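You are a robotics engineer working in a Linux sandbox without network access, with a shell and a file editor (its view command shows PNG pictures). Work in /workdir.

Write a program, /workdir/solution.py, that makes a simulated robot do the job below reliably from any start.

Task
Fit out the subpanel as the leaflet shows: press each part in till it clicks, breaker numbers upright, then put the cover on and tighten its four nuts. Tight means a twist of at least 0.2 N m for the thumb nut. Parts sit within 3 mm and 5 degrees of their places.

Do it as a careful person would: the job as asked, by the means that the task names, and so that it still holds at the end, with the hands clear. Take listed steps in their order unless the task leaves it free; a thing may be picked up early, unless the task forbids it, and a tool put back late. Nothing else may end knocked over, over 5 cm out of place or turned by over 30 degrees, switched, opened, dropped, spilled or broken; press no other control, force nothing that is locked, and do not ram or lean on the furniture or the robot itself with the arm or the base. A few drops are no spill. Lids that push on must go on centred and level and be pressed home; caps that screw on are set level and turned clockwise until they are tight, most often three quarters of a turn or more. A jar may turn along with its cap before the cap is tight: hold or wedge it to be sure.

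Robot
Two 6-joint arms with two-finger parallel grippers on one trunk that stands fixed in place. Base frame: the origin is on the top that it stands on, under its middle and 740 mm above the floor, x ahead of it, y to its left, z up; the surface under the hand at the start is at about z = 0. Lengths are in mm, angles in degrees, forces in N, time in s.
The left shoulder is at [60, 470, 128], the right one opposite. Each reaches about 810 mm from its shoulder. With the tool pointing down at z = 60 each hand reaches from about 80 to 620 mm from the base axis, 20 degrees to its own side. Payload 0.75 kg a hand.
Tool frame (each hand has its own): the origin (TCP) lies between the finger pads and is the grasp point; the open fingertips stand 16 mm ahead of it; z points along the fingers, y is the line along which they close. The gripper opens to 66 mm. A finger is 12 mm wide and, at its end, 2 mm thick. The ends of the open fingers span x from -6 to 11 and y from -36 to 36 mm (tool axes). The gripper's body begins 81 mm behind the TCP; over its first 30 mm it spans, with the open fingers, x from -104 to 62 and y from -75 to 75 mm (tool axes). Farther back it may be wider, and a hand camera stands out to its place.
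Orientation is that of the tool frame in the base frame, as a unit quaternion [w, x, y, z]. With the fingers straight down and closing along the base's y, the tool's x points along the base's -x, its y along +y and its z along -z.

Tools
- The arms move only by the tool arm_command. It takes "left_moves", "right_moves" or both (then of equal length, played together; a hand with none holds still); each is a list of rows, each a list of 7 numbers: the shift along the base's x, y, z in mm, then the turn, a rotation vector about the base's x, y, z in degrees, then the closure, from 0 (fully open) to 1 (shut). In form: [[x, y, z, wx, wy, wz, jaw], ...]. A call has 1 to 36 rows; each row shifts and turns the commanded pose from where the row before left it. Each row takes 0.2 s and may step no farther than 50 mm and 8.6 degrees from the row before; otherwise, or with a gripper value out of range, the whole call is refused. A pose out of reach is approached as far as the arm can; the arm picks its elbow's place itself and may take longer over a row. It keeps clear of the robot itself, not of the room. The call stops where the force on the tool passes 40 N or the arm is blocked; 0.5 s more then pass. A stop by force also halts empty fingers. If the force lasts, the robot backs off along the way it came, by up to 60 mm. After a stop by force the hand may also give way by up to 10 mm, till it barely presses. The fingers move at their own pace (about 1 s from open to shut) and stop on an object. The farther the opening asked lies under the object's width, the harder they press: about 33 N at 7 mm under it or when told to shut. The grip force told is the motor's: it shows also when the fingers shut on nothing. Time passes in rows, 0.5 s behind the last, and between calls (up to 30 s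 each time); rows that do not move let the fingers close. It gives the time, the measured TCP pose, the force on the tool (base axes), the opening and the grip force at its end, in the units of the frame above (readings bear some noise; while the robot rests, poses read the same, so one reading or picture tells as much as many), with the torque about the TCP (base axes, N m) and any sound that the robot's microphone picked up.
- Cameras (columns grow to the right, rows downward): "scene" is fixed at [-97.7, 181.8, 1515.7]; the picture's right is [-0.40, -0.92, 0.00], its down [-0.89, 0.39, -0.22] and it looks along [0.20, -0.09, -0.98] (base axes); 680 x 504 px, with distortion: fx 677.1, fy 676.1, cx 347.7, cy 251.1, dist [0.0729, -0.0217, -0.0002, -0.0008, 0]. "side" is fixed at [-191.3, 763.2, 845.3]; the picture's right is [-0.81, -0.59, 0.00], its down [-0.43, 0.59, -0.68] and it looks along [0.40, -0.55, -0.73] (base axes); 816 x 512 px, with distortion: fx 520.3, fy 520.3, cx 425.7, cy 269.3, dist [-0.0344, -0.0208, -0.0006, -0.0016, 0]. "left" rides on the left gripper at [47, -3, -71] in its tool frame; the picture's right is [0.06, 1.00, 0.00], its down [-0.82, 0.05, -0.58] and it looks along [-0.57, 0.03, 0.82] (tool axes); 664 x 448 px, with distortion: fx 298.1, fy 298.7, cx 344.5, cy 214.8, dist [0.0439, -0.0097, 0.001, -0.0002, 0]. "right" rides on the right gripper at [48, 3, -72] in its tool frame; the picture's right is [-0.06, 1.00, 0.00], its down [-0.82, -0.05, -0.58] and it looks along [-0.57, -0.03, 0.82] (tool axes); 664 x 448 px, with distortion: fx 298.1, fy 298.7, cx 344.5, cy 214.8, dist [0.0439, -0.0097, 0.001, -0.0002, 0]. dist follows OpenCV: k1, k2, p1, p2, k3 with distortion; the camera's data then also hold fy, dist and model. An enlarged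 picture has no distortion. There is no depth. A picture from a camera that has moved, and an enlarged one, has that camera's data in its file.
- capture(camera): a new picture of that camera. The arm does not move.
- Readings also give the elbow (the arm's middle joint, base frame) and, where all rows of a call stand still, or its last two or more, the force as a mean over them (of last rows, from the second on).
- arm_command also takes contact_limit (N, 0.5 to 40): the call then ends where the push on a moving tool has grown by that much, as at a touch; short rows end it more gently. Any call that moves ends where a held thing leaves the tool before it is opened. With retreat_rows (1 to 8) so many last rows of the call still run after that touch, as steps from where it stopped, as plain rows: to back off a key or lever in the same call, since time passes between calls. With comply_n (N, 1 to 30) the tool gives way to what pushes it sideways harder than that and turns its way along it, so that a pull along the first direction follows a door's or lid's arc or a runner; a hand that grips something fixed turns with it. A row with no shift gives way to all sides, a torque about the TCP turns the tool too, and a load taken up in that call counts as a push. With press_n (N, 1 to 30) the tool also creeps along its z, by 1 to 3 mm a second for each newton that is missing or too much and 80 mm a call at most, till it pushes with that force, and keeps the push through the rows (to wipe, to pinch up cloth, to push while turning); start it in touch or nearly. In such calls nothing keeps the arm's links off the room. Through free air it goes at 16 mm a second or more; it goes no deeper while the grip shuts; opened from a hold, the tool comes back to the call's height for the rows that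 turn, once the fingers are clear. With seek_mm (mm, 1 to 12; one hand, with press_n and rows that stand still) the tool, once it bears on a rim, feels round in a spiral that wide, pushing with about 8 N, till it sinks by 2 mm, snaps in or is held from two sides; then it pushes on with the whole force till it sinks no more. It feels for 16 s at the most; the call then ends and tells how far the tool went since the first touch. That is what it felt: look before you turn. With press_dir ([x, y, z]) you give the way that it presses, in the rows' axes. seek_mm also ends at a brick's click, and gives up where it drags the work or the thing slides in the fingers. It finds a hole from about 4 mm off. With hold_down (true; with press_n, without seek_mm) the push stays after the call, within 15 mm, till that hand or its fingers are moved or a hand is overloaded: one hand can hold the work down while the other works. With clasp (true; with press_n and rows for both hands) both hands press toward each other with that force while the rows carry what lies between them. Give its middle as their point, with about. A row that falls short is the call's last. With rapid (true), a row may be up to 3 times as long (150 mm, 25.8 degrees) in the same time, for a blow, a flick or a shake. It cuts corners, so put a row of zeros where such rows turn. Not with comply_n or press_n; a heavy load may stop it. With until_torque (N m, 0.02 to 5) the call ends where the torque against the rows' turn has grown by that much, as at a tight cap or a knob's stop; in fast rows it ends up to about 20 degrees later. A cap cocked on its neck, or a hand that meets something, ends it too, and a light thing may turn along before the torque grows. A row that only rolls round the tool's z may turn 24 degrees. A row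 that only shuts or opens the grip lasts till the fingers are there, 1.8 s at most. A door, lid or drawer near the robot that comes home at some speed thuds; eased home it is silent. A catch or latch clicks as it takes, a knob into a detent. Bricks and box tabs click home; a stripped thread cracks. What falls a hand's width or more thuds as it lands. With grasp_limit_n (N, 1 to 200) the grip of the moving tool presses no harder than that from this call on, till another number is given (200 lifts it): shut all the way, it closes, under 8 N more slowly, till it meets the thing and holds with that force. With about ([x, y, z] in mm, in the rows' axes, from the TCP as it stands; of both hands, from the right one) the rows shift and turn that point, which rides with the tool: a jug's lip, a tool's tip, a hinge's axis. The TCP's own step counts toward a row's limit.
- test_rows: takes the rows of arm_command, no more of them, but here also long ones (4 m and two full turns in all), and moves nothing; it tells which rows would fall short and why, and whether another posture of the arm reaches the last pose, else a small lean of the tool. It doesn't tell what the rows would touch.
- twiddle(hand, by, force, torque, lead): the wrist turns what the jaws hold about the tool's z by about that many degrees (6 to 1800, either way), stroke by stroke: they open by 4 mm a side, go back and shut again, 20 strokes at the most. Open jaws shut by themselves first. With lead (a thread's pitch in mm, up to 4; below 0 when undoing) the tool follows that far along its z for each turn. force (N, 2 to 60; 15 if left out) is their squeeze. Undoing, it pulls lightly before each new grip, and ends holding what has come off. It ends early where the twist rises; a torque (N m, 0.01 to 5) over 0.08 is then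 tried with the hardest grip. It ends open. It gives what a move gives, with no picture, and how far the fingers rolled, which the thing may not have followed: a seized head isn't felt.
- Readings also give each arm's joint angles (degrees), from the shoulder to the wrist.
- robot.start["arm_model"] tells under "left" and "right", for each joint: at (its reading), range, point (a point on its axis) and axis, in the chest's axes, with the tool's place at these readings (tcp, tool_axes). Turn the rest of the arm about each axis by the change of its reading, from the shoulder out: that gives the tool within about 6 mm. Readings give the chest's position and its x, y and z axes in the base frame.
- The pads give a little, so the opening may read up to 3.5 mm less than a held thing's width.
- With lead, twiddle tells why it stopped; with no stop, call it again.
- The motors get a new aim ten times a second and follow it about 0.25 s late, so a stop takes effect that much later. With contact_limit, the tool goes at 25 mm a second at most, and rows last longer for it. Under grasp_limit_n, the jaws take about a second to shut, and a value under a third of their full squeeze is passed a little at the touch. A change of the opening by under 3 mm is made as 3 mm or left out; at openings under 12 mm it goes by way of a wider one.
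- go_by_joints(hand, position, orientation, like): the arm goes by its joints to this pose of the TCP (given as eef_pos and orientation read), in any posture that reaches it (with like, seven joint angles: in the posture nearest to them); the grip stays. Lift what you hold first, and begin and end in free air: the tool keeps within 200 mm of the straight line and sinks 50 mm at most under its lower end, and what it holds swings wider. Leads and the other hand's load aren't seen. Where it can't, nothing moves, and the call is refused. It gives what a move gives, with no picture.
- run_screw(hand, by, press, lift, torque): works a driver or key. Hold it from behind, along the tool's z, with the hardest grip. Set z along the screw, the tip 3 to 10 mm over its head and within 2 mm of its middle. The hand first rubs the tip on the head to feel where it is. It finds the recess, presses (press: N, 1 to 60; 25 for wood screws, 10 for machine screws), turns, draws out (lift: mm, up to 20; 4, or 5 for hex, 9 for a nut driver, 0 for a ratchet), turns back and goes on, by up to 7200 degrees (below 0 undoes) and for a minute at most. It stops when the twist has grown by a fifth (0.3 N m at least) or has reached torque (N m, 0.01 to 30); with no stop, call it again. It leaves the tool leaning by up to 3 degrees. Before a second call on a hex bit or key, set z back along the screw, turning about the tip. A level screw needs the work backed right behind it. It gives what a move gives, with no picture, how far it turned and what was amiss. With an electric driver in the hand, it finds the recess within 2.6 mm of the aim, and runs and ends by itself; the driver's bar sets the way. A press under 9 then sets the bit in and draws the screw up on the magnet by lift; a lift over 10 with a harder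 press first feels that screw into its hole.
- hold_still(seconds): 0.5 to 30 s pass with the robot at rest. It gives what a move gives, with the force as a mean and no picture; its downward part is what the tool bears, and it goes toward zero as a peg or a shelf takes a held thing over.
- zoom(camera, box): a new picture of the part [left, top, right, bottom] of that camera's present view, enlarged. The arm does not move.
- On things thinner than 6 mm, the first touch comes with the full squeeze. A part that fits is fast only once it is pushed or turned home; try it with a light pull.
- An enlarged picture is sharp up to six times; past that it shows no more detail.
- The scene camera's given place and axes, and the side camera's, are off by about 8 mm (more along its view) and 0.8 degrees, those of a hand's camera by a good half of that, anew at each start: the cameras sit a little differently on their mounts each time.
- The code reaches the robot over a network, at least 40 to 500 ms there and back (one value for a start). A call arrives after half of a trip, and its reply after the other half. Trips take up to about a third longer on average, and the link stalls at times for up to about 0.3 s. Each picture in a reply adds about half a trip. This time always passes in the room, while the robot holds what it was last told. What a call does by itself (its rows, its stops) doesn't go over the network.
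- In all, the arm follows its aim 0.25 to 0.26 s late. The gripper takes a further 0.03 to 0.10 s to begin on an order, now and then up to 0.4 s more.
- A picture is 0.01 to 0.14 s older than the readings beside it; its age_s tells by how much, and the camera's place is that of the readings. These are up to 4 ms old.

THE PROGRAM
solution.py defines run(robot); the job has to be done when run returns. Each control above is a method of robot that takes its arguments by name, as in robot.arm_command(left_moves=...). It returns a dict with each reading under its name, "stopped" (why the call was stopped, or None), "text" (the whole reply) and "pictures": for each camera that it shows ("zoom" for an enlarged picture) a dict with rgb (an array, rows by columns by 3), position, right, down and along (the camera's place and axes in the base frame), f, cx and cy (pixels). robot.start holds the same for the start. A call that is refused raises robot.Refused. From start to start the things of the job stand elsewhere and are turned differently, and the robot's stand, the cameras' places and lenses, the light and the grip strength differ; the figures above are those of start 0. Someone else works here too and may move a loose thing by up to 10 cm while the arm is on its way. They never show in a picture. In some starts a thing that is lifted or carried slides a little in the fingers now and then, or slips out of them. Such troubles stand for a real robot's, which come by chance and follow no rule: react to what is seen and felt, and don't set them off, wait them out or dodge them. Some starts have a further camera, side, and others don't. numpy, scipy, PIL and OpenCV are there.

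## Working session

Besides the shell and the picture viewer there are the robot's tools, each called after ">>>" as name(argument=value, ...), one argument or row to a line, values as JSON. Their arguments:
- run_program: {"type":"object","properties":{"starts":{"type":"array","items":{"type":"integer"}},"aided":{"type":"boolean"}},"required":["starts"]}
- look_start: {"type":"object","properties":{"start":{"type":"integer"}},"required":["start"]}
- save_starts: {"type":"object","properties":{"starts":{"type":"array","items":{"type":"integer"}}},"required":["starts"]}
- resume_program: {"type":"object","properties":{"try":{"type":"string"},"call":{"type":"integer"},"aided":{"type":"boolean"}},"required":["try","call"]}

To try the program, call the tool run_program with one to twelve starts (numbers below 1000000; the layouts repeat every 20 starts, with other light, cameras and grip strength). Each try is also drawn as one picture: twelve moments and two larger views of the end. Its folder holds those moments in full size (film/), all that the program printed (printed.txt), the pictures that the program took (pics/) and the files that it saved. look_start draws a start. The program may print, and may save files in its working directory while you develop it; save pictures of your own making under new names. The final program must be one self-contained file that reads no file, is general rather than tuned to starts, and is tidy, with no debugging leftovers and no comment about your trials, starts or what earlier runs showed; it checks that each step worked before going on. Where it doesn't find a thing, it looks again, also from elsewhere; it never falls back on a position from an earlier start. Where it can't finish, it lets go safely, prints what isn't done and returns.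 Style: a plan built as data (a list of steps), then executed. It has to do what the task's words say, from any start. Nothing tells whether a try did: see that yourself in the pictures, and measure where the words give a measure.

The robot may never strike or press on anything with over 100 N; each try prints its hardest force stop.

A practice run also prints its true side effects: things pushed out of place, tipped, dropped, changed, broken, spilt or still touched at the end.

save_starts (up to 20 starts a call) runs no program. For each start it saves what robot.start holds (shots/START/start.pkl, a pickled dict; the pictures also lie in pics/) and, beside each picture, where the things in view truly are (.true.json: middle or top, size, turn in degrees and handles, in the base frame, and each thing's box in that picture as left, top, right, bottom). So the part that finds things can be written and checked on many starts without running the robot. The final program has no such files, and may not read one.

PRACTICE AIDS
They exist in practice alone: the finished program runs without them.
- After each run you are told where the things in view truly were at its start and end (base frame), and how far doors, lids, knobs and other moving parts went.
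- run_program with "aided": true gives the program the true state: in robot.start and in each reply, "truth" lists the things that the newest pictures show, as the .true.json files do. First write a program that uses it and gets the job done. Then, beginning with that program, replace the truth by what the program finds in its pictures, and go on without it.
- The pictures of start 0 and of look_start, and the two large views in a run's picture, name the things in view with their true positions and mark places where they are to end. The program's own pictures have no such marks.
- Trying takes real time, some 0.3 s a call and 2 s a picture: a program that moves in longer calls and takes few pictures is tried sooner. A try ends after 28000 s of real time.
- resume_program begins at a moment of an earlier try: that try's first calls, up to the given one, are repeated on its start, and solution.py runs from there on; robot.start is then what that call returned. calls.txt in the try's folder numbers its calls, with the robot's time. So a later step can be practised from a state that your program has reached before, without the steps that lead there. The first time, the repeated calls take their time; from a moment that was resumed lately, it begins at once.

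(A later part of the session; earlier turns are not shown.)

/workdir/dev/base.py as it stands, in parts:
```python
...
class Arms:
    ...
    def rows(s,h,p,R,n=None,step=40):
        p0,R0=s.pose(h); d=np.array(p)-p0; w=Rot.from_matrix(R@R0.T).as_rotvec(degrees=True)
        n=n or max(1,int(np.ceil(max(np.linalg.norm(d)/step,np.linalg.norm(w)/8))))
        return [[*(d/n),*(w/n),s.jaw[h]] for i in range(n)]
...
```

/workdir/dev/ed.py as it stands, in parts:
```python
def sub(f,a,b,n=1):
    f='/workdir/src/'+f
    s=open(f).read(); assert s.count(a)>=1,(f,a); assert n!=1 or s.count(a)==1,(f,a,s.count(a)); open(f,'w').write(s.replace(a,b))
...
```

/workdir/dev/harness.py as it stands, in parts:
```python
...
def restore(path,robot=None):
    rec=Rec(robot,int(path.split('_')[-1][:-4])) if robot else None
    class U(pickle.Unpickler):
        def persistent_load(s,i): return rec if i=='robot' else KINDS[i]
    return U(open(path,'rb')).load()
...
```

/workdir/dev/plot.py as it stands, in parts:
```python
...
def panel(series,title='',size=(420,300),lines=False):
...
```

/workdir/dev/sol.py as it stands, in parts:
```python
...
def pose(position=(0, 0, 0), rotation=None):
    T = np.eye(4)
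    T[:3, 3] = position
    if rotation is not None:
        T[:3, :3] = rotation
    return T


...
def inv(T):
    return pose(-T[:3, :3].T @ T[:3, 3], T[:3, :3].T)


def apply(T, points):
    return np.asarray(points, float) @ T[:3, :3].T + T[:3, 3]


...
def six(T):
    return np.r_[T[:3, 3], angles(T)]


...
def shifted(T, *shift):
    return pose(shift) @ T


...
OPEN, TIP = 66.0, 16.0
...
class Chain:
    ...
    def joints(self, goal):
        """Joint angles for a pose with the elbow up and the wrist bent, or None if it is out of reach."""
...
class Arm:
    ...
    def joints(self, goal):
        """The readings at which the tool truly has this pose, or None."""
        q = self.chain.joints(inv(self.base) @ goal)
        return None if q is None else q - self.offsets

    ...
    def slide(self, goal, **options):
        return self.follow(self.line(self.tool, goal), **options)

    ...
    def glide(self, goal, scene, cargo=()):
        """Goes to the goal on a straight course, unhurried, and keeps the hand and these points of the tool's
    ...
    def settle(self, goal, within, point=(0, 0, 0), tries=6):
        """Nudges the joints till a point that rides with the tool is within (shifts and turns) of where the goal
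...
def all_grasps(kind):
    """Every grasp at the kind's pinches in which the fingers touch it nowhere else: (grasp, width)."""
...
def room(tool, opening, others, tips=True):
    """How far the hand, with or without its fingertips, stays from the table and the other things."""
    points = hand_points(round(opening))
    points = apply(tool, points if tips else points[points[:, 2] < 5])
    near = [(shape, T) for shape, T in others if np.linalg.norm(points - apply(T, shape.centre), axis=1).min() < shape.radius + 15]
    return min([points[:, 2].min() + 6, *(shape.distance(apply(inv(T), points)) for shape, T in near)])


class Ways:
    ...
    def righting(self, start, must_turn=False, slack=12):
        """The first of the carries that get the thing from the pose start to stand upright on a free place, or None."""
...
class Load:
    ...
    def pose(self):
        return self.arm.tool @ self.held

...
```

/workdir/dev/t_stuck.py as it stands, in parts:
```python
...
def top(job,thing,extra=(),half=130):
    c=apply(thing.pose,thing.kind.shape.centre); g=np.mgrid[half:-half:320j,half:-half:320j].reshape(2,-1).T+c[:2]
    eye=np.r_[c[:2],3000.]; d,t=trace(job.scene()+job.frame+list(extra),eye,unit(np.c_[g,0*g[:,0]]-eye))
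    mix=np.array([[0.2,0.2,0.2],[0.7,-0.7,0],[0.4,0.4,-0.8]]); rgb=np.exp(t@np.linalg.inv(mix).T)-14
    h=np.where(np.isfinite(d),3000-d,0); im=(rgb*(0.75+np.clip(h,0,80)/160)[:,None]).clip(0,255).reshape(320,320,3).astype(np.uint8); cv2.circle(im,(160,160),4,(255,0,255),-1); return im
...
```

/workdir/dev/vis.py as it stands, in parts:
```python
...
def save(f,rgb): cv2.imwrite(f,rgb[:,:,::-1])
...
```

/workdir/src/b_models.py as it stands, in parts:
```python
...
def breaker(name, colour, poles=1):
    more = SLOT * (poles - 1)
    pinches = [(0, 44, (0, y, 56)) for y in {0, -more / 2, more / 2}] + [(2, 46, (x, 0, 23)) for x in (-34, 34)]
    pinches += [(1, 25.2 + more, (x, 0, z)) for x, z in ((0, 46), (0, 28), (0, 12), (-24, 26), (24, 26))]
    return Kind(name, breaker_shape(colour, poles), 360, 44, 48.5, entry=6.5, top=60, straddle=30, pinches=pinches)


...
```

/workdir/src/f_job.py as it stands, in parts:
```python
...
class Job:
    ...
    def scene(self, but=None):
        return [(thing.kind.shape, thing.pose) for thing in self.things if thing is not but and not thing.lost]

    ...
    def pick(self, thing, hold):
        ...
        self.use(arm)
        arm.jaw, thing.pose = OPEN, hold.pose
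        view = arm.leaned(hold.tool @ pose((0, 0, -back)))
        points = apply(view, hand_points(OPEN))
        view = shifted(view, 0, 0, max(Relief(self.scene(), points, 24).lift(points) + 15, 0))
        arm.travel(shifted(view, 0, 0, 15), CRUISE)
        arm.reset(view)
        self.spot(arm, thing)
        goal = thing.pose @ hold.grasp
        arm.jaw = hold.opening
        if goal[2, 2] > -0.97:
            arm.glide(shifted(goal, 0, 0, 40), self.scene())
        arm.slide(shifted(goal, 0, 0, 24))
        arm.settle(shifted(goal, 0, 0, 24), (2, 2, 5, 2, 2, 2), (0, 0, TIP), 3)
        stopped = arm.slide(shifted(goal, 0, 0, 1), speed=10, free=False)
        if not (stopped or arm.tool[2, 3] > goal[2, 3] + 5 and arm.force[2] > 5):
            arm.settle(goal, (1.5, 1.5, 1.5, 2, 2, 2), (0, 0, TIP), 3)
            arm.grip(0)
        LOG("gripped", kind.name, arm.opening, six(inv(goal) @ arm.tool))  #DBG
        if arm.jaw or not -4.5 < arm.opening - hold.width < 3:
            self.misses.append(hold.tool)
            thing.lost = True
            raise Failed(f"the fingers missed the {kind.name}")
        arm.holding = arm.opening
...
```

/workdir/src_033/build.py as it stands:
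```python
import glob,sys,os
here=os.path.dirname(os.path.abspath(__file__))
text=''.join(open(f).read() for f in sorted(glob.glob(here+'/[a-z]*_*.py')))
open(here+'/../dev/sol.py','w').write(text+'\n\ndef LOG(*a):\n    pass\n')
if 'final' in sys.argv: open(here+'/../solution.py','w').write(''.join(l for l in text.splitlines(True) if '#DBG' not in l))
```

```bash
cd /workdir; grep -n "yellow" runs/036_start2/log.txt | cut -c1-240 | head -30; ls runs/036_start2/*.pkl runs/036_start2/insp*; cat dev/harness.py dev/drops.py dev/main.py dev/stub_drops.py
```

```text
33:#54 stock yellow breaker [(0.74, [166.3, -141.8, 1.8])]
116:#196 lost ['red breaker', 'yellow breaker']
120:#202 lead yellow breaker [  94.51 -675.02   18.96]
121:#209 GRADE yellow breaker False at [  26. -739.   30.] tilt 132 yaw -108 | truth (610.9, 0, -83.0) ev [0.22 0.23 0.21] cpu 17
122:#209 lead yellow breaker [ 160.25 -147.86   22.2 ]
124:#215 GRADE yellow breaker True at [ 153. -144.   34.] tilt 0 yaw 7 | truth (4.2, 0, -83.0) ev [2.23 1.65 0.04] cpu 17
252:#441 checkpoint yellow breaker in slot 5
253:#441 route yellow breaker right True tilt 0.26 0.05 8.21 [ 153.24 -143.76    6.66] [330.84  35.69   0.21]
255:#444 spot yellow breaker 0.81 0.84 [ 0.24  0.32 -0.32  0.11  0.04 -0.4 ]
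258:#447 gripped yellow breaker 43.4 [ 0.52  0.39 -1.09 -0.09  0.11  0.3 ]
260:#448 DROP yellow breaker any [  0.37 -12.79 123.94]
261:#449 FAILED yellow breaker in slot 5 dropped on purpose
263:#468 lost ['yellow breaker']
264:#468 lead yellow breaker [257.98 -45.69  36.16]
266:#474 GRADE yellow breaker True at [256. -50.  31.] tilt 96 yaw -87 | truth (4.8, 104, 2.0) ev [1.61 1.54 0.45] cpu 18
267:#474 FAILED yellow breaker in slot 5 the fingers can't get at the yellow breaker
269:#493 lost ['yellow breaker']
270:#493 lead yellow breaker [257.98 -45.69  36.16]
272:#499 GRADE yellow breaker True at [256. -50.  32.] tilt 97 yaw -87 | truth (4.8, 104, 2.0) ev [1.67 1.61] cpu 18
273:#499 FAILED yellow breaker in slot 5 the fingers can't get at the yellow breaker
275:#518 lost ['yellow breaker']
276:#518 lead yellow breaker [257.98 -45.69  36.16]
278:#524 GRADE yellow breaker True at [258. -50.  32.] tilt 106 yaw -88 | truth (3.4, 104, 2.0) ev [1.61 1.56] cpu 14
279:#524 FAILED yellow breaker in slot 5 the fingers can't get at the yellow breaker
281:#543 lost ['yellow breaker']
282:#543 lead yellow breaker [257.98 -45.69  36.16]
284:#549 GRADE yellow breaker True at [258. -50.  32.] tilt 105 yaw -87 | truth (3.7, 104, 2.0) ev [1.59 1.54 0.55] cpu 15
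285:#549 FAILED yellow breaker in slot 5 the fingers can't get at the yellow breaker
287:#552 GAVE UP yellow breaker in slot 5
runs/036_start2/ck_166.pkl
runs/036_start2/ck_180.pkl
runs/036_start2/ck_282.pkl
runs/036_start2/ck_295.pkl
runs/036_start2/ck_350.pkl
runs/036_start2/ck_441.pkl
runs/036_start2/ck_452.pkl
runs/036_start2/ck_477.pkl
runs/036_start2/ck_502.pkl
runs/036_start2/ck_527.pkl
runs/036_start2/ck_54.pkl
runs/036_start2/ck_552.pkl
runs/036_start2/ck_82.pkl
runs/036_start2/feat_104.pkl
runs/036_start2/feat_124.pkl
runs/036_start2/feat_145.pkl
runs/036_start2/feat_202.pkl
runs/036_start2/feat_209.pkl
runs/036_start2/feat_215.pkl
runs/036_start2/feat_235.pkl
runs/036_start2/feat_256.pkl
runs/036_start2/feat_317.pkl
runs/036_start2/feat_341.pkl
runs/036_start2/feat_372.pkl
runs/036_start2/feat_392.pkl
runs/036_start2/feat_413.pkl
runs/036_start2/feat_474.pkl
runs/036_start2/feat_499.pkl
runs/036_start2/feat_524.pkl
runs/036_start2/feat_549.pkl
runs/036_start2/insp_0104.png
runs/036_start2/insp_0124.png
runs/036_start2/insp_0145.png
runs/036_start2/insp_0202.png
runs/036_start2/insp_0209.png
runs/036_start2/insp_0215.png
runs/036_start2/insp_0235.png
runs/036_start2/insp_0256.png
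runs/036_start2/insp_0317.png
runs/036_start2/insp_0341.png
runs/036_start2/insp_0372.png
runs/036_start2/insp_0392.png
runs/036_start2/insp_0413.png
runs/036_start2/insp_0474.png
runs/036_start2/insp_0499.png
runs/036_start2/insp_0524.png
runs/036_start2/insp_0549.png
runs/036_start2/insp_104.pkl
runs/036_start2/insp_104.pkl
runs/036_start2/insp_124.pkl
runs/036_start2/insp_124.pkl
runs/036_start2/insp_145.pkl
runs/036_start2/insp_145.pkl
runs/036_start2/insp_202.pkl
runs/036_start2/insp_202.pkl
runs/036_start2/insp_209.pkl
runs/036_start2/insp_209.pkl
runs/036_start2/insp_215.pkl
runs/036_start2/insp_215.pkl
runs/036_start2/insp_235.pkl
runs/036_start2/insp_235.pkl
runs/036_start2/insp_256.pkl
runs/036_start2/insp_256.pkl
runs/036_start2/insp_317.pkl
runs/036_start2/insp_317.pkl
runs/036_start2/insp_341.pkl
runs/036_start2/insp_341.pkl
runs/036_start2/insp_372.pkl
runs/036_start2/insp_372.pkl
runs/036_start2/insp_392.pkl
runs/036_start2/insp_392.pkl
runs/036_start2/insp_413.pkl
runs/036_start2/insp_413.pkl
runs/036_start2/insp_474.pkl
runs/036_start2/insp_474.pkl
runs/036_start2/insp_499.pkl
runs/036_start2/insp_499.pkl
runs/036_start2/insp_524.pkl
runs/036_start2/insp_524.pkl
runs/036_start2/insp_549.pkl
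runs/036_start2/insp_549.pkl
runs/036_start2/look_196.pkl
runs/036_start2/look_311.pkl
runs/036_start2/look_366.pkl
runs/036_start2/look_468.pkl
runs/036_start2/look_493.pkl
runs/036_start2/look_518.pkl
runs/036_start2/look_543.pkl
runs/036_start2/look_98.pkl
runs/036_start2/replies.pkl
import os; os.environ['OMP_NUM_THREADS']=os.environ['OPENBLAS_NUM_THREADS']='1'
import sys,pickle,time,numpy as np,cv2
cv2.setNumThreads(1)
import sol
np.set_printoptions(precision=2,suppress=True,linewidth=200)
CAP=[4000]; TRUTH=[None]; LOGF=[None]; REC=[None]
def LOG(*a):
    if LOGF[0] is None: LOGF[0]=open('log.txt','a')
    r=REC[0]
    print(f'#{r.n if r else 0}',*[round(float(x),2) if isinstance(x,(float,np.floating)) else x for x in a],file=LOGF[0],flush=True)
sol.LOG=LOG
SKIP=('time_s','left_','right_','chest ','stops so far')
class Rec:
    def __init__(s,robot,n=0): s._r=robot; s.n=n; s.start=robot.start; s.Refused=robot.Refused; REC[0]=s; s.f=open('replies.pkl','ab')
    def __getattr__(s,k):
        f=getattr(s._r,k)
        def call(**a):
            try: r=f(**a)
            except s.Refused as e: s.n+=1; LOG('REFUSED',k,e); raise
            s.n+=1
            if r.get('time_s',0)>CAP[0]: LOG('TIME CAP'); raise SystemExit
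            if r.get('truth'): TRUTH[0]=r['truth']
            extra=[l for l in r['text'].split('\n') if not l.startswith(SKIP) and 'joints allow' not in l] if k not in('capture','zoom') else []
            if extra or r['stopped']: LOG('>>',k,r['stopped'],extra)
            pickle.dump((s.n,k,a,{x:y for x,y in r.items() if x not in('pictures','truth')}),s.f); s.f.flush()
            return r
        return call
KINDS={v.name:v for v in vars(sol).values() if isinstance(v,sol.Kind)}; KINDS.update({'step '+v.name:v for v in sol.PLAN})
SHAPES={id(v.shape):k for k,v in KINDS.items() if isinstance(v,sol.Kind)}; KINDS.update({'shape '+k:KINDS[k].shape for k in SHAPES.values()})
class P(pickle.Pickler):
    def persistent_id(s,o): return 'shape '+SHAPES[id(o)] if id(o) in SHAPES else 'step '+o.name if isinstance(o,sol.Step) else o.name if isinstance(o,sol.Kind) else 'robot' if isinstance(o,Rec) else None
def checkpoint(job,name=None,**extra):
    n=REC[0].n
    with open(f'ck_{n}.pkl','wb') as f: P(f).dump((job,extra))
    LOG('checkpoint',name)
def restore(path,robot=None):
    rec=Rec(robot,int(path.split('_')[-1][:-4])) if robot else None
    class U(pickle.Unpickler):
        def persistent_load(s,i): return rec if i=='robot' else KINDS[i]
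    return U(open(path,'rb')).load()
sol.CHECKPOINT=checkpoint
def replay(job,d,upto):
    f=open(d+'/replies.pkl','rb'); aims={a.side:a.chain.forward(a.aim)[0] for a in job.arms}
    while True:
        try: n,k,args,r=pickle.load(f)
        except EOFError: break
        if n>upto: break
        for arm in job.arms:
            s=arm.side
            if k=='arm_command' and s+'_moves' in args:
                for row in args[s+'_moves']: aims[s]=sol.pose(aims[s][:3,3]+row[:3],sol.turn(row[3:6])@aims[s][:3,:3]); arm.jaw=66*(1-row[6])
                arm.read(r); arm.aim=arm.chain.solve(aims[s],arm.q)
    if REC[0]: REC[0].n=upto
FROM=['/workdir/runs/0[2-9][0-9]*']
def auto_restore(robot):
    import glob
    t=robot.start['time_s']; c=[]
    for f in glob.glob(FROM[0]+'/ck_*.pkl'):
        try:
            job,_=restore(f)
        except Exception: continue
        r=max((a.reply for a in job.arms),key=lambda r:r['time_s'])
        c.append((sum(np.abs(np.subtract(r[s+'_eef_pos'],robot.start[s+'_eef_pos'])).sum() for s in ('left','right'))+.02*abs(r['time_s']-t),f))
    d,f=min(c); out=restore(f,robot); LOG('restored',f,d); return out
"""dev only: drops each part once on purpose, and draws what the search makes of it."""
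from harness import *
import sol, dbg, vis
from sol import *
from harness import LOG
STATE={'armed':False,'job':None,'rng':None,'seat':None,'modes':None}
_send=Arm.send; _glide=Arm.glide; _inspect=Job.inspect; _close=Job.close_views; _over=Job.overview
def glide(self,goal,scene,cargo=()):
    job=STATE['job']
    STATE['now']=bool(STATE['armed'] and len(cargo) and np.linalg.norm((goal@job.load.held)[:2,3]-STATE['seat'][:2,3])<15)
    try: return _glide(self,goal,scene,cargo)
    finally: STATE['now']=False
def send(self,aims,**o):
    if not STATE.get('now'): return _send(self,aims,**o)
    job,rng=STATE['job'],STATE['rng']; STATE['now']=STATE['armed']=False
    P=np.array([(inv(job.panel.pose)@self.placed(q)@job.load.held)[:3,3] for q in aims])
    out=np.maximum(np.abs(P[:,0])-118,np.abs(P[:,1])-148)
    mode=rng.choice(STATE['modes'])
    wall=int(np.argmax(out<0))
    k={'wall':wall-1+rng.integers(-1,1),'in':rng.integers(wall,max(len(aims)-3,wall+1)),'any':rng.integers(2,len(aims)-2)}[mode]
    k=int(np.clip(k,1,len(aims)-3)); LOG('DROP',job.load.thing.kind.name,mode,P[k+1])
    _send(self,aims[:k][:-1][:max(k-3,0)]) if k>33 else None
    first=max(k-3,0) if k>33 else 0
    part=aims[first:k+3]; poses=[self.chain.forward(q)[0] for q in [self.aim,*part]]
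    rows=[[*map(float,gap(a,b)),1.0 if i+first<k else max(0,1-(self.holding+10)/OPEN)] for i,(a,b) in enumerate(zip(poses,poses[1:]))]
    self.aim=part[-1]; self.holding=0.0; self.jaw=min(self.opening+10,OPEN)
    self.call(self.robot.arm_command,**{self.side+'_moves':rows})
    raise Failed('dropped on purpose')
LAST={}
def close_views(self,*a,**k):
    LAST['pics']=_close(self,*a,**k); return LAST['pics']
def slim(pics):
    return pics
def overview(self):
    pics=_over(self)
    if self.first_pictures:
        slim(self.first_pictures)
        with open(f'look_{REC[0].n}.pkl','wb') as f: P(f).dump((self,pics))
    return pics
def sheet(thing,pics,others,title,ok):
    ims=[]
    for p in pics:
        c=apply(thing.pose,thing.kind.shape.centre); r=int(np.clip(thing.kind.shape.radius*p.scale(pose(c))*1.3,50,300)); 
        im=dbg.overlay(p,[(thing.kind.shape,thing.pose)],2,others=others); u=np.clip(p.pixels(c),0,p.size).astype(int)*2+600
        im=cv2.resize(cv2.copyMakeBorder(im,600,600,600,600,0)[u[1]-2*r:u[1]+2*r,u[0]-2*r:u[0]+2*r],(200,200),interpolation=cv2.INTER_AREA); ims.append(im)
    while len(ims)<3: ims.append(np.zeros((200,200,3),np.uint8))
    im=np.hstack(ims); cv2.putText(im,title,(3,14),0,.5,(0,255,0) if ok else (255,0,0),2); return im
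def graded(kind,T):
    t=TRUTH[0]
    if not t: return None
    t=t['things'] if isinstance(t,dict) else t
    c=apply(T,kind.shape.centre); t=[x for x in t if kind.name.split()[0] in x['name'] or kind.name in x['name'] and kind is not COVER]
    if not t: return None
    x=min(t,key=lambda x:np.linalg.norm(c-x['centre']))
    return x['centre'],x['yaw'],x['tilt']
def inspect(self,thing,place):
    sol.FEATURES.clear(); t=time.process_time(); ok=_inspect(self,thing,place); n=REC[0].n
    F=list(sol.FEATURES); T=thing.pose if ok else max(F,key=lambda f:f[-1])[0] if F else pose(place); truth=graded(thing.kind,T)
    with open(f'insp_{n}.pkl','wb') as f: P(f).dump((thing.kind,place,self.scene(thing)+self.frame,slim(LAST['pics']),thing.pose,ok))
    with open(f'feat_{n}.pkl','wb') as f: pickle.dump((F,truth),f)
    c=apply(T,thing.kind.shape.centre)
    LOG('GRADE',thing.kind.name,ok,'at',c.round(),'tilt',round(np.degrees(np.arccos(.99999*T[2,2]))),'yaw',round(yaw_of(T)),'| truth',truth and (round(np.linalg.norm(c-truth[0]),1).item(),truth[2],truth[1]),'ev',np.array([f[1] for f in F[:3]])*10,'cpu',round(time.process_time()-t))
    vis.save(f'insp_{n:04d}.png',sheet(Thing(thing.kind,T),LAST['pics'],self.scene(thing),f'{os.getcwd().split("_")[-1]} #{n} {thing.kind.name} f{fallen(T)}',ok))
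    return ok
Arm.send,Arm.glide,Job.inspect,Job.close_views,Job.overview=send,glide,inspect,close_views,overview
def arm_for(job,step,seed,modes=('any','any','any','wall','in')):
    STATE.update(armed=True,job=job,rng=np.random.default_rng(seed),seat=job.panel.pose@step.seat,modes=modes)
from harness import *
from sol import *
from harness import LOG
import traceback
import drops
TRIES=[6]; DROP=set()
GO_ON=[False]
def give_up(job,step):
    if not GO_ON[0]: raise SystemExit
    for t in job.things:
        if not t.fitted and (t.lost or not t.stands): t.fitted=True
def steps(job,first=0,last=99,skip=()):
    for i,step in list(enumerate(PLAN))[first:last]:
        if i in skip: continue
        checkpoint(job,step.name,step=step.name)
        if i in DROP: drops.arm_for(job,step,int(abs(job.panel.pose[0,3])*1000)+i)
        try:
            if not attempt(job,step.name,lambda: job.carry_out(step),TRIES[0]): print('GAVE UP',step.name); LOG('GAVE UP',step.name); give_up(job,step)
        except SystemExit: return
        except Exception: LOG(traceback.format_exc()); print('CRASH at',step.name); return
    checkpoint(job,'end',step='end')
    for arm in job.arms: job.park(arm)
    print('DONE')
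def ready(robot):
    job=Job(Rec(robot)); assert attempt(job,'ready',job.get_ready,2); return job
def fresh(robot,last=99,skip=()):
    steps(ready(robot),0,last,skip)
def resume(robot,n=99,skip=()):
    job,x=auto_restore(robot); i=[s.name for s in PLAN].index(x['step'])
    steps(job,i,i+n,skip)
import sys,os; sys.path.insert(0,'/workdir/dev')
import main, harness
def run(robot):
    n=int(os.getcwd().split('start')[-1])
    main.TRIES[0]=5; main.GO_ON[0]=True; harness.CAP[0]=2200
    main.DROP.update(range(19))
    main.steps(main.ready(robot),*((14,17) if n%2 else (7,11)))
```

```bash
cd /workdir/dev; cat > t_one.py <<'E'
from t_stuck import *
job,_=restore('/workdir/runs/036_start2/ck_552.pkl'); thing=[t for t in job.things if t.kind.name=='yellow breaker'][0]; thing.lost=False
print(six(inv(job.panel.pose)@thing.pose), apply(inv(job.panel.pose),thing.middle), (inv(job.panel.pose)@thing.pose)[:3,:3])
ways=job.ways(thing); rows=[]
for (grasp,width),arm in product(all_grasps(thing.kind),job.arms):
    tool=thing.pose@grasp
    if -tool[2,2]>np.cos(np.radians(53)) and abs(tool[2,1])<.72:
        r=room(tool,width+7,ways.others); q=arm.joints(tool)
        rows.append((round(r,1),arm.side,width,q is not None,tool[:3,2].round(2),apply(inv(job.panel.pose),tool[:3,3]).round()))
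for r in sorted(rows,key=lambda r:-r[0])[:14]: print(r)
a=top(job,thing); b=cv2.imread('/workdir/runs/036_start2/insp_0549.png')[:,:,::-1]
vis.save('/tmp/stuck.png',np.hstack([a,cv2.resize(b,(960,320))]))
E
python t_one.py
```

```text
[-45.25 -97.27  40.24  82.28 -76.97 -60.75] [-78.6  -98.84  31.55] [[ 0.05 -0.25 -0.97]
 [-1.   -0.03 -0.05]
 [-0.02  0.97 -0.25]]
(np.float64(-0.8), 'left', 46, False, array([ 0.24,  0.21, -0.95]), array([ -68., -138.,   44.]))
(np.float64(-0.8), 'right', 46, True, array([ 0.24,  0.21, -0.95]), array([ -68., -138.,   44.]))
(np.float64(-0.9), 'left', 46, False, array([ 0.12,  0.79, -0.61]), array([ -68., -139.,   43.]))
(np.float64(-0.9), 'right', 46, False, array([ 0.12,  0.79, -0.61]), array([ -68., -139.,   43.]))
(np.float64(-1.0), 'left', 46, True, array([ 0.26, -0.14, -0.96]), array([-72., -59.,  45.]))
(np.float64(-1.0), 'right', 46, True, array([ 0.26, -0.14, -0.96]), array([-72., -59.,  45.]))
(np.float64(-1.0), 'left', 46, True, array([ 0.26, -0.14, -0.96]), array([-72., -66.,  46.]))
(np.float64(-1.0), 'right', 46, True, array([ 0.26, -0.14, -0.96]), array([-72., -66.,  46.]))
(np.float64(-1.1), 'left', 46, True, array([ 0.24,  0.21, -0.95]), array([-72., -63.,  46.]))
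(np.float64(-1.1), 'right', 46, True, array([ 0.24,  0.21, -0.95]), array([-72., -63.,  46.]))
(np.float64(-1.3), 'left', 44, True, array([ 0.41,  0.04, -0.91]), array([-107., -100.,   35.]))
(np.float64(-1.3), 'right', 44, True, array([ 0.41,  0.04, -0.91]), array([-107., -100.,   35.]))
(np.float64(-1.3), 'left', 44, True, array([ 0.41,  0.04, -0.91]), array([-101., -100.,   38.]))
(np.float64(-1.3), 'right', 44, True, array([ 0.41,  0.04, -0.91]), array([-101., -100.,   38.]))
```

View /tmp/stuck.png

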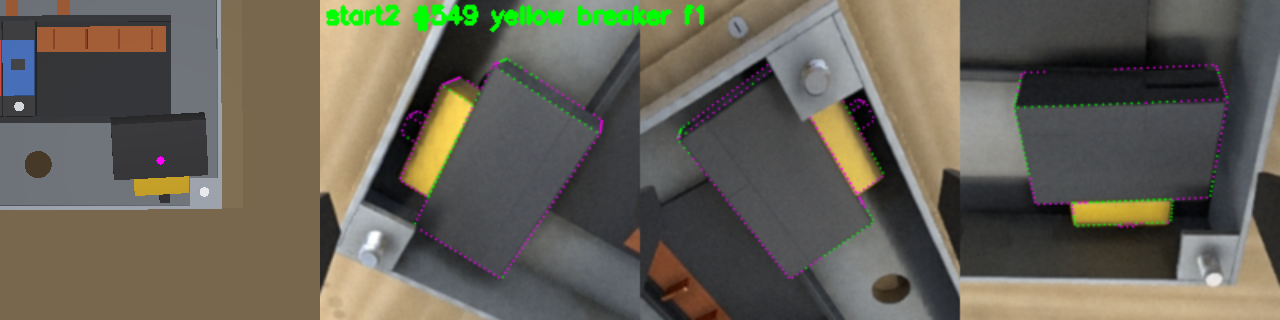

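```bash
cd /workdir/dev; cat ed.py; cat t_stuck2.py; cat > /tmp/e.py <<'E'
import sys; sys.path.insert(0,'/workdir/dev')
from ed import *
sub('b_models.py','''    pinches = [(0, 44, (0, y, 56)) for y in {0, -more / 2, more / 2}] + [(2, 46, (x, 0, 23)) for x in (-34, 34)]
''','''    sides = (0, -more / 2 - 6, more / 2 + 6)
    pinches = [(0, 44, (0, y, 56)) for y in sides] + [(2, 46, (x, y, 23)) for x in (-34, 34) for y in sides]
''')
sub('f_job.py','''        goal = thing.pose @ hold.grasp
        arm.jaw = hold.opening
        if goal[2, 2] > -0.97:
            arm.glide(shifted(goal, 0, 0, 40), self.scene())
        arm.slide(shifted(goal, 0, 0, 24))
        arm.settle(shifted(goal, 0, 0, 24), (2, 2, 5, 2, 2, 2), (0, 0, TIP), 3)
        stopped = arm.slide(shifted(goal, 0, 0, 1), speed=10, free=False)
''','''        goal = thing.pose @ hold.grasp
        arm.jaw, ready = hold.opening, goal @ pose((0, 0, -24))
        if goal[2, 2] > -0.97:
            arm.glide(shifted(ready, 0, 0, 16), self.scene())
        arm.slide(ready)
        arm.settle(ready, (2, 2, 5, 2, 2, 2), (0, 0, TIP), 3)
        stopped = arm.slide(goal @ pose((0, 0, -1)), speed=10, free=False)
''')
E
python /tmp/e.py; cd ..; python src/build.py; cd dev; python t_one.py | head -6; python - <<'E'
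from t_stuck import *
import time
job,_=restore('/workdir/runs/036_start2/ck_552.pkl'); thing=[t for t in job.things if t.kind.name=='yellow breaker'][0]; thing.lost=False
t=time.time(); h=job.ways(thing).righting(thing.pose); print(time.time()-t, h and [(x.width,x.cost,x.tool[:3,2],x.tool[:3,3]) for x in h])
E
```

```text
def sub(f,a,b,n=1):
    f='/workdir/src/'+f
    s=open(f).read(); assert s.count(a)>=1,(f,a); assert n!=1 or s.count(a)==1,(f,a,s.count(a)); open(f,'w').write(s.replace(a,b))
def between(f,a,b,text):
    f='/workdir/src/'+f
    s=open(f).read(); i=s.index(a); j=s.index(b,i+1) if b else len(s); open(f,'w').write(s[:i]+text+s[j:])
"""random flat resting poses in and round the panel: how many have a plan"""
from t_stuck import *
import glob
def ck(run,name):
    n=[l.split()[0][1:] for l in open(f'/workdir/runs/{run}/log.txt') if 'checkpoint '+name in l][0]
    job,_=restore(f'/workdir/runs/{run}/ck_{n}.pkl'); fresh=Job.__new__(Job)
    cols=[(*a.chain.shoulder[:2],r,0,t,BLACK,0) for a in job.arms for r,t in ((108,22),(68,200))]
    mast=np.array([(x-0.34*(z-110),y,z) for z in (110,600) for y in (-45,45) for x in (-45,45)])
    job.frame=[(Shape([(mast,BLACK,0)],cols+[(0,0,54,0,58,GREY,0),(0,0,45,0,135,BLACK,0)],10),np.eye(4))]
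    return job
def samples(seed,count):
    rng=np.random.default_rng(seed)
    while count:
        step=PLAN[rng.choice([0,1,2,3,4,5,6,7,8,10,12,13,15,17])]; run='031_start%d'%rng.choice([50,51,54,55,56,57,59]); job=ck(run,step.name); kind=step.kind
        thing=job.loose(kind)[0]; seat=(job.panel.pose@step.seat)[:2,3]; home=thing.pose[:2,3]
        for _ in range(200):
            faces=[(0,0,0),(90,0,0),(180,0,0)]+([(-90,0,0),(0,90,0),(0,-90,0),(0,90,0),(0,-90,0)] if kind.period else [(90,0,0)])
            xy=seat+(home-seat)*rng.uniform(0,.5)+rng.normal(size=2)*45; f=faces[rng.integers(len(faces))]
            T=level(*xy,rng.uniform(0,360))@pose(rotation=turn(f))@pose(-kind.shape.centre)
            P=apply(T,kind.shape.skin[0]); R=Relief(job.scene(thing)+job.frame,P,2); c=R.cells(P); H=R.heights[c[:,0],c[:,1]]
            if np.ptp(H)>6 or H.max()>85: continue
            thing.pose=shifted(T,0,0,R.lift(P)); count-=1; yield run,job,thing; break
if __name__=='__main__':
    ims=[]; out=[]
    for run,job,thing in samples(int(sys.argv[1]),int(sys.argv[2])):
        t=time.time(); ways=job.ways(thing); how='ok' if ways.righting(thing.pose) else 'narrow' if ways.righting(thing.pose,slack=7) else None
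        if not how:
            fixed=[(o.kind.shape,o.pose) for o in job.things if o.fitted or o.kind is COVER]
            how='neighbour' if Ways(thing,job.arms,fixed+job.frame,[]).righting(thing.pose,slack=7) else 'STUCK'
        inside=(np.abs(apply(inv(job.panel.pose),thing.middle)[:2])<(118,148)).all()
        out.append((how,inside,time.time()-t))
        if how=='STUCK':
            im=top(job,thing); cv2.putText(im,f'{len(out)} {thing.kind.name} f{fallen(thing.pose)} x{thing.middle[0]:.0f}',(3,14),0,.5,(255,255,255),1); ims.append(im)
            with open(f'/tmp/stuck_{sys.argv[1]}_{len(out)}_0.pkl','wb') as f: P(f).dump((job,thing))
    import collections; print(collections.Counter(o[:2] for o in out),'time',np.percentile([o[2] for o in out],(50,90,100)))
    ims+=[np.zeros((320,320,3),np.uint8)]*(-len(ims)%5)
    vis.save(f'/tmp/stuck{sys.argv[1]}.png',np.vstack([np.hstack(ims[i:i+5]) for i in range(0,len(ims),5)]))
[-45.25 -97.27  40.24  82.28 -76.97 -60.75] [-78.6  -98.84  31.55] [[ 0.05 -0.25 -0.97]
 [-1.   -0.03 -0.05]
 [-0.02  0.97 -0.25]]
(np.float64(0.5), 'left', 46, True, array([ 0.26, -0.14, -0.96]), array([-71., -59.,  39.]))
(np.float64(0.5), 'right', 46, True, array([ 0.26, -0.14, -0.96]), array([-71., -59.,  39.]))
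(np.float64(0.4), 'left', 46, True, array([ 0.26, -0.14, -0.96]), array([-71., -66.,  40.]))
1.0328407287597656 None
```

```bash
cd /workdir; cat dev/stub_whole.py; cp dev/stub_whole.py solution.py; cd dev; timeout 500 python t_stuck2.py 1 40
```

```text
import sys; sys.path.insert(0,'/workdir/dev')
import main, drops
def run(robot):
    main.TRIES[0]=7; main.fresh(robot)
Counter({('ok', np.False_): 20, ('ok', np.True_): 18, ('STUCK', np.False_): 1, ('narrow', np.False_): 1}) time [ 3.34  4.95 10.05]
```

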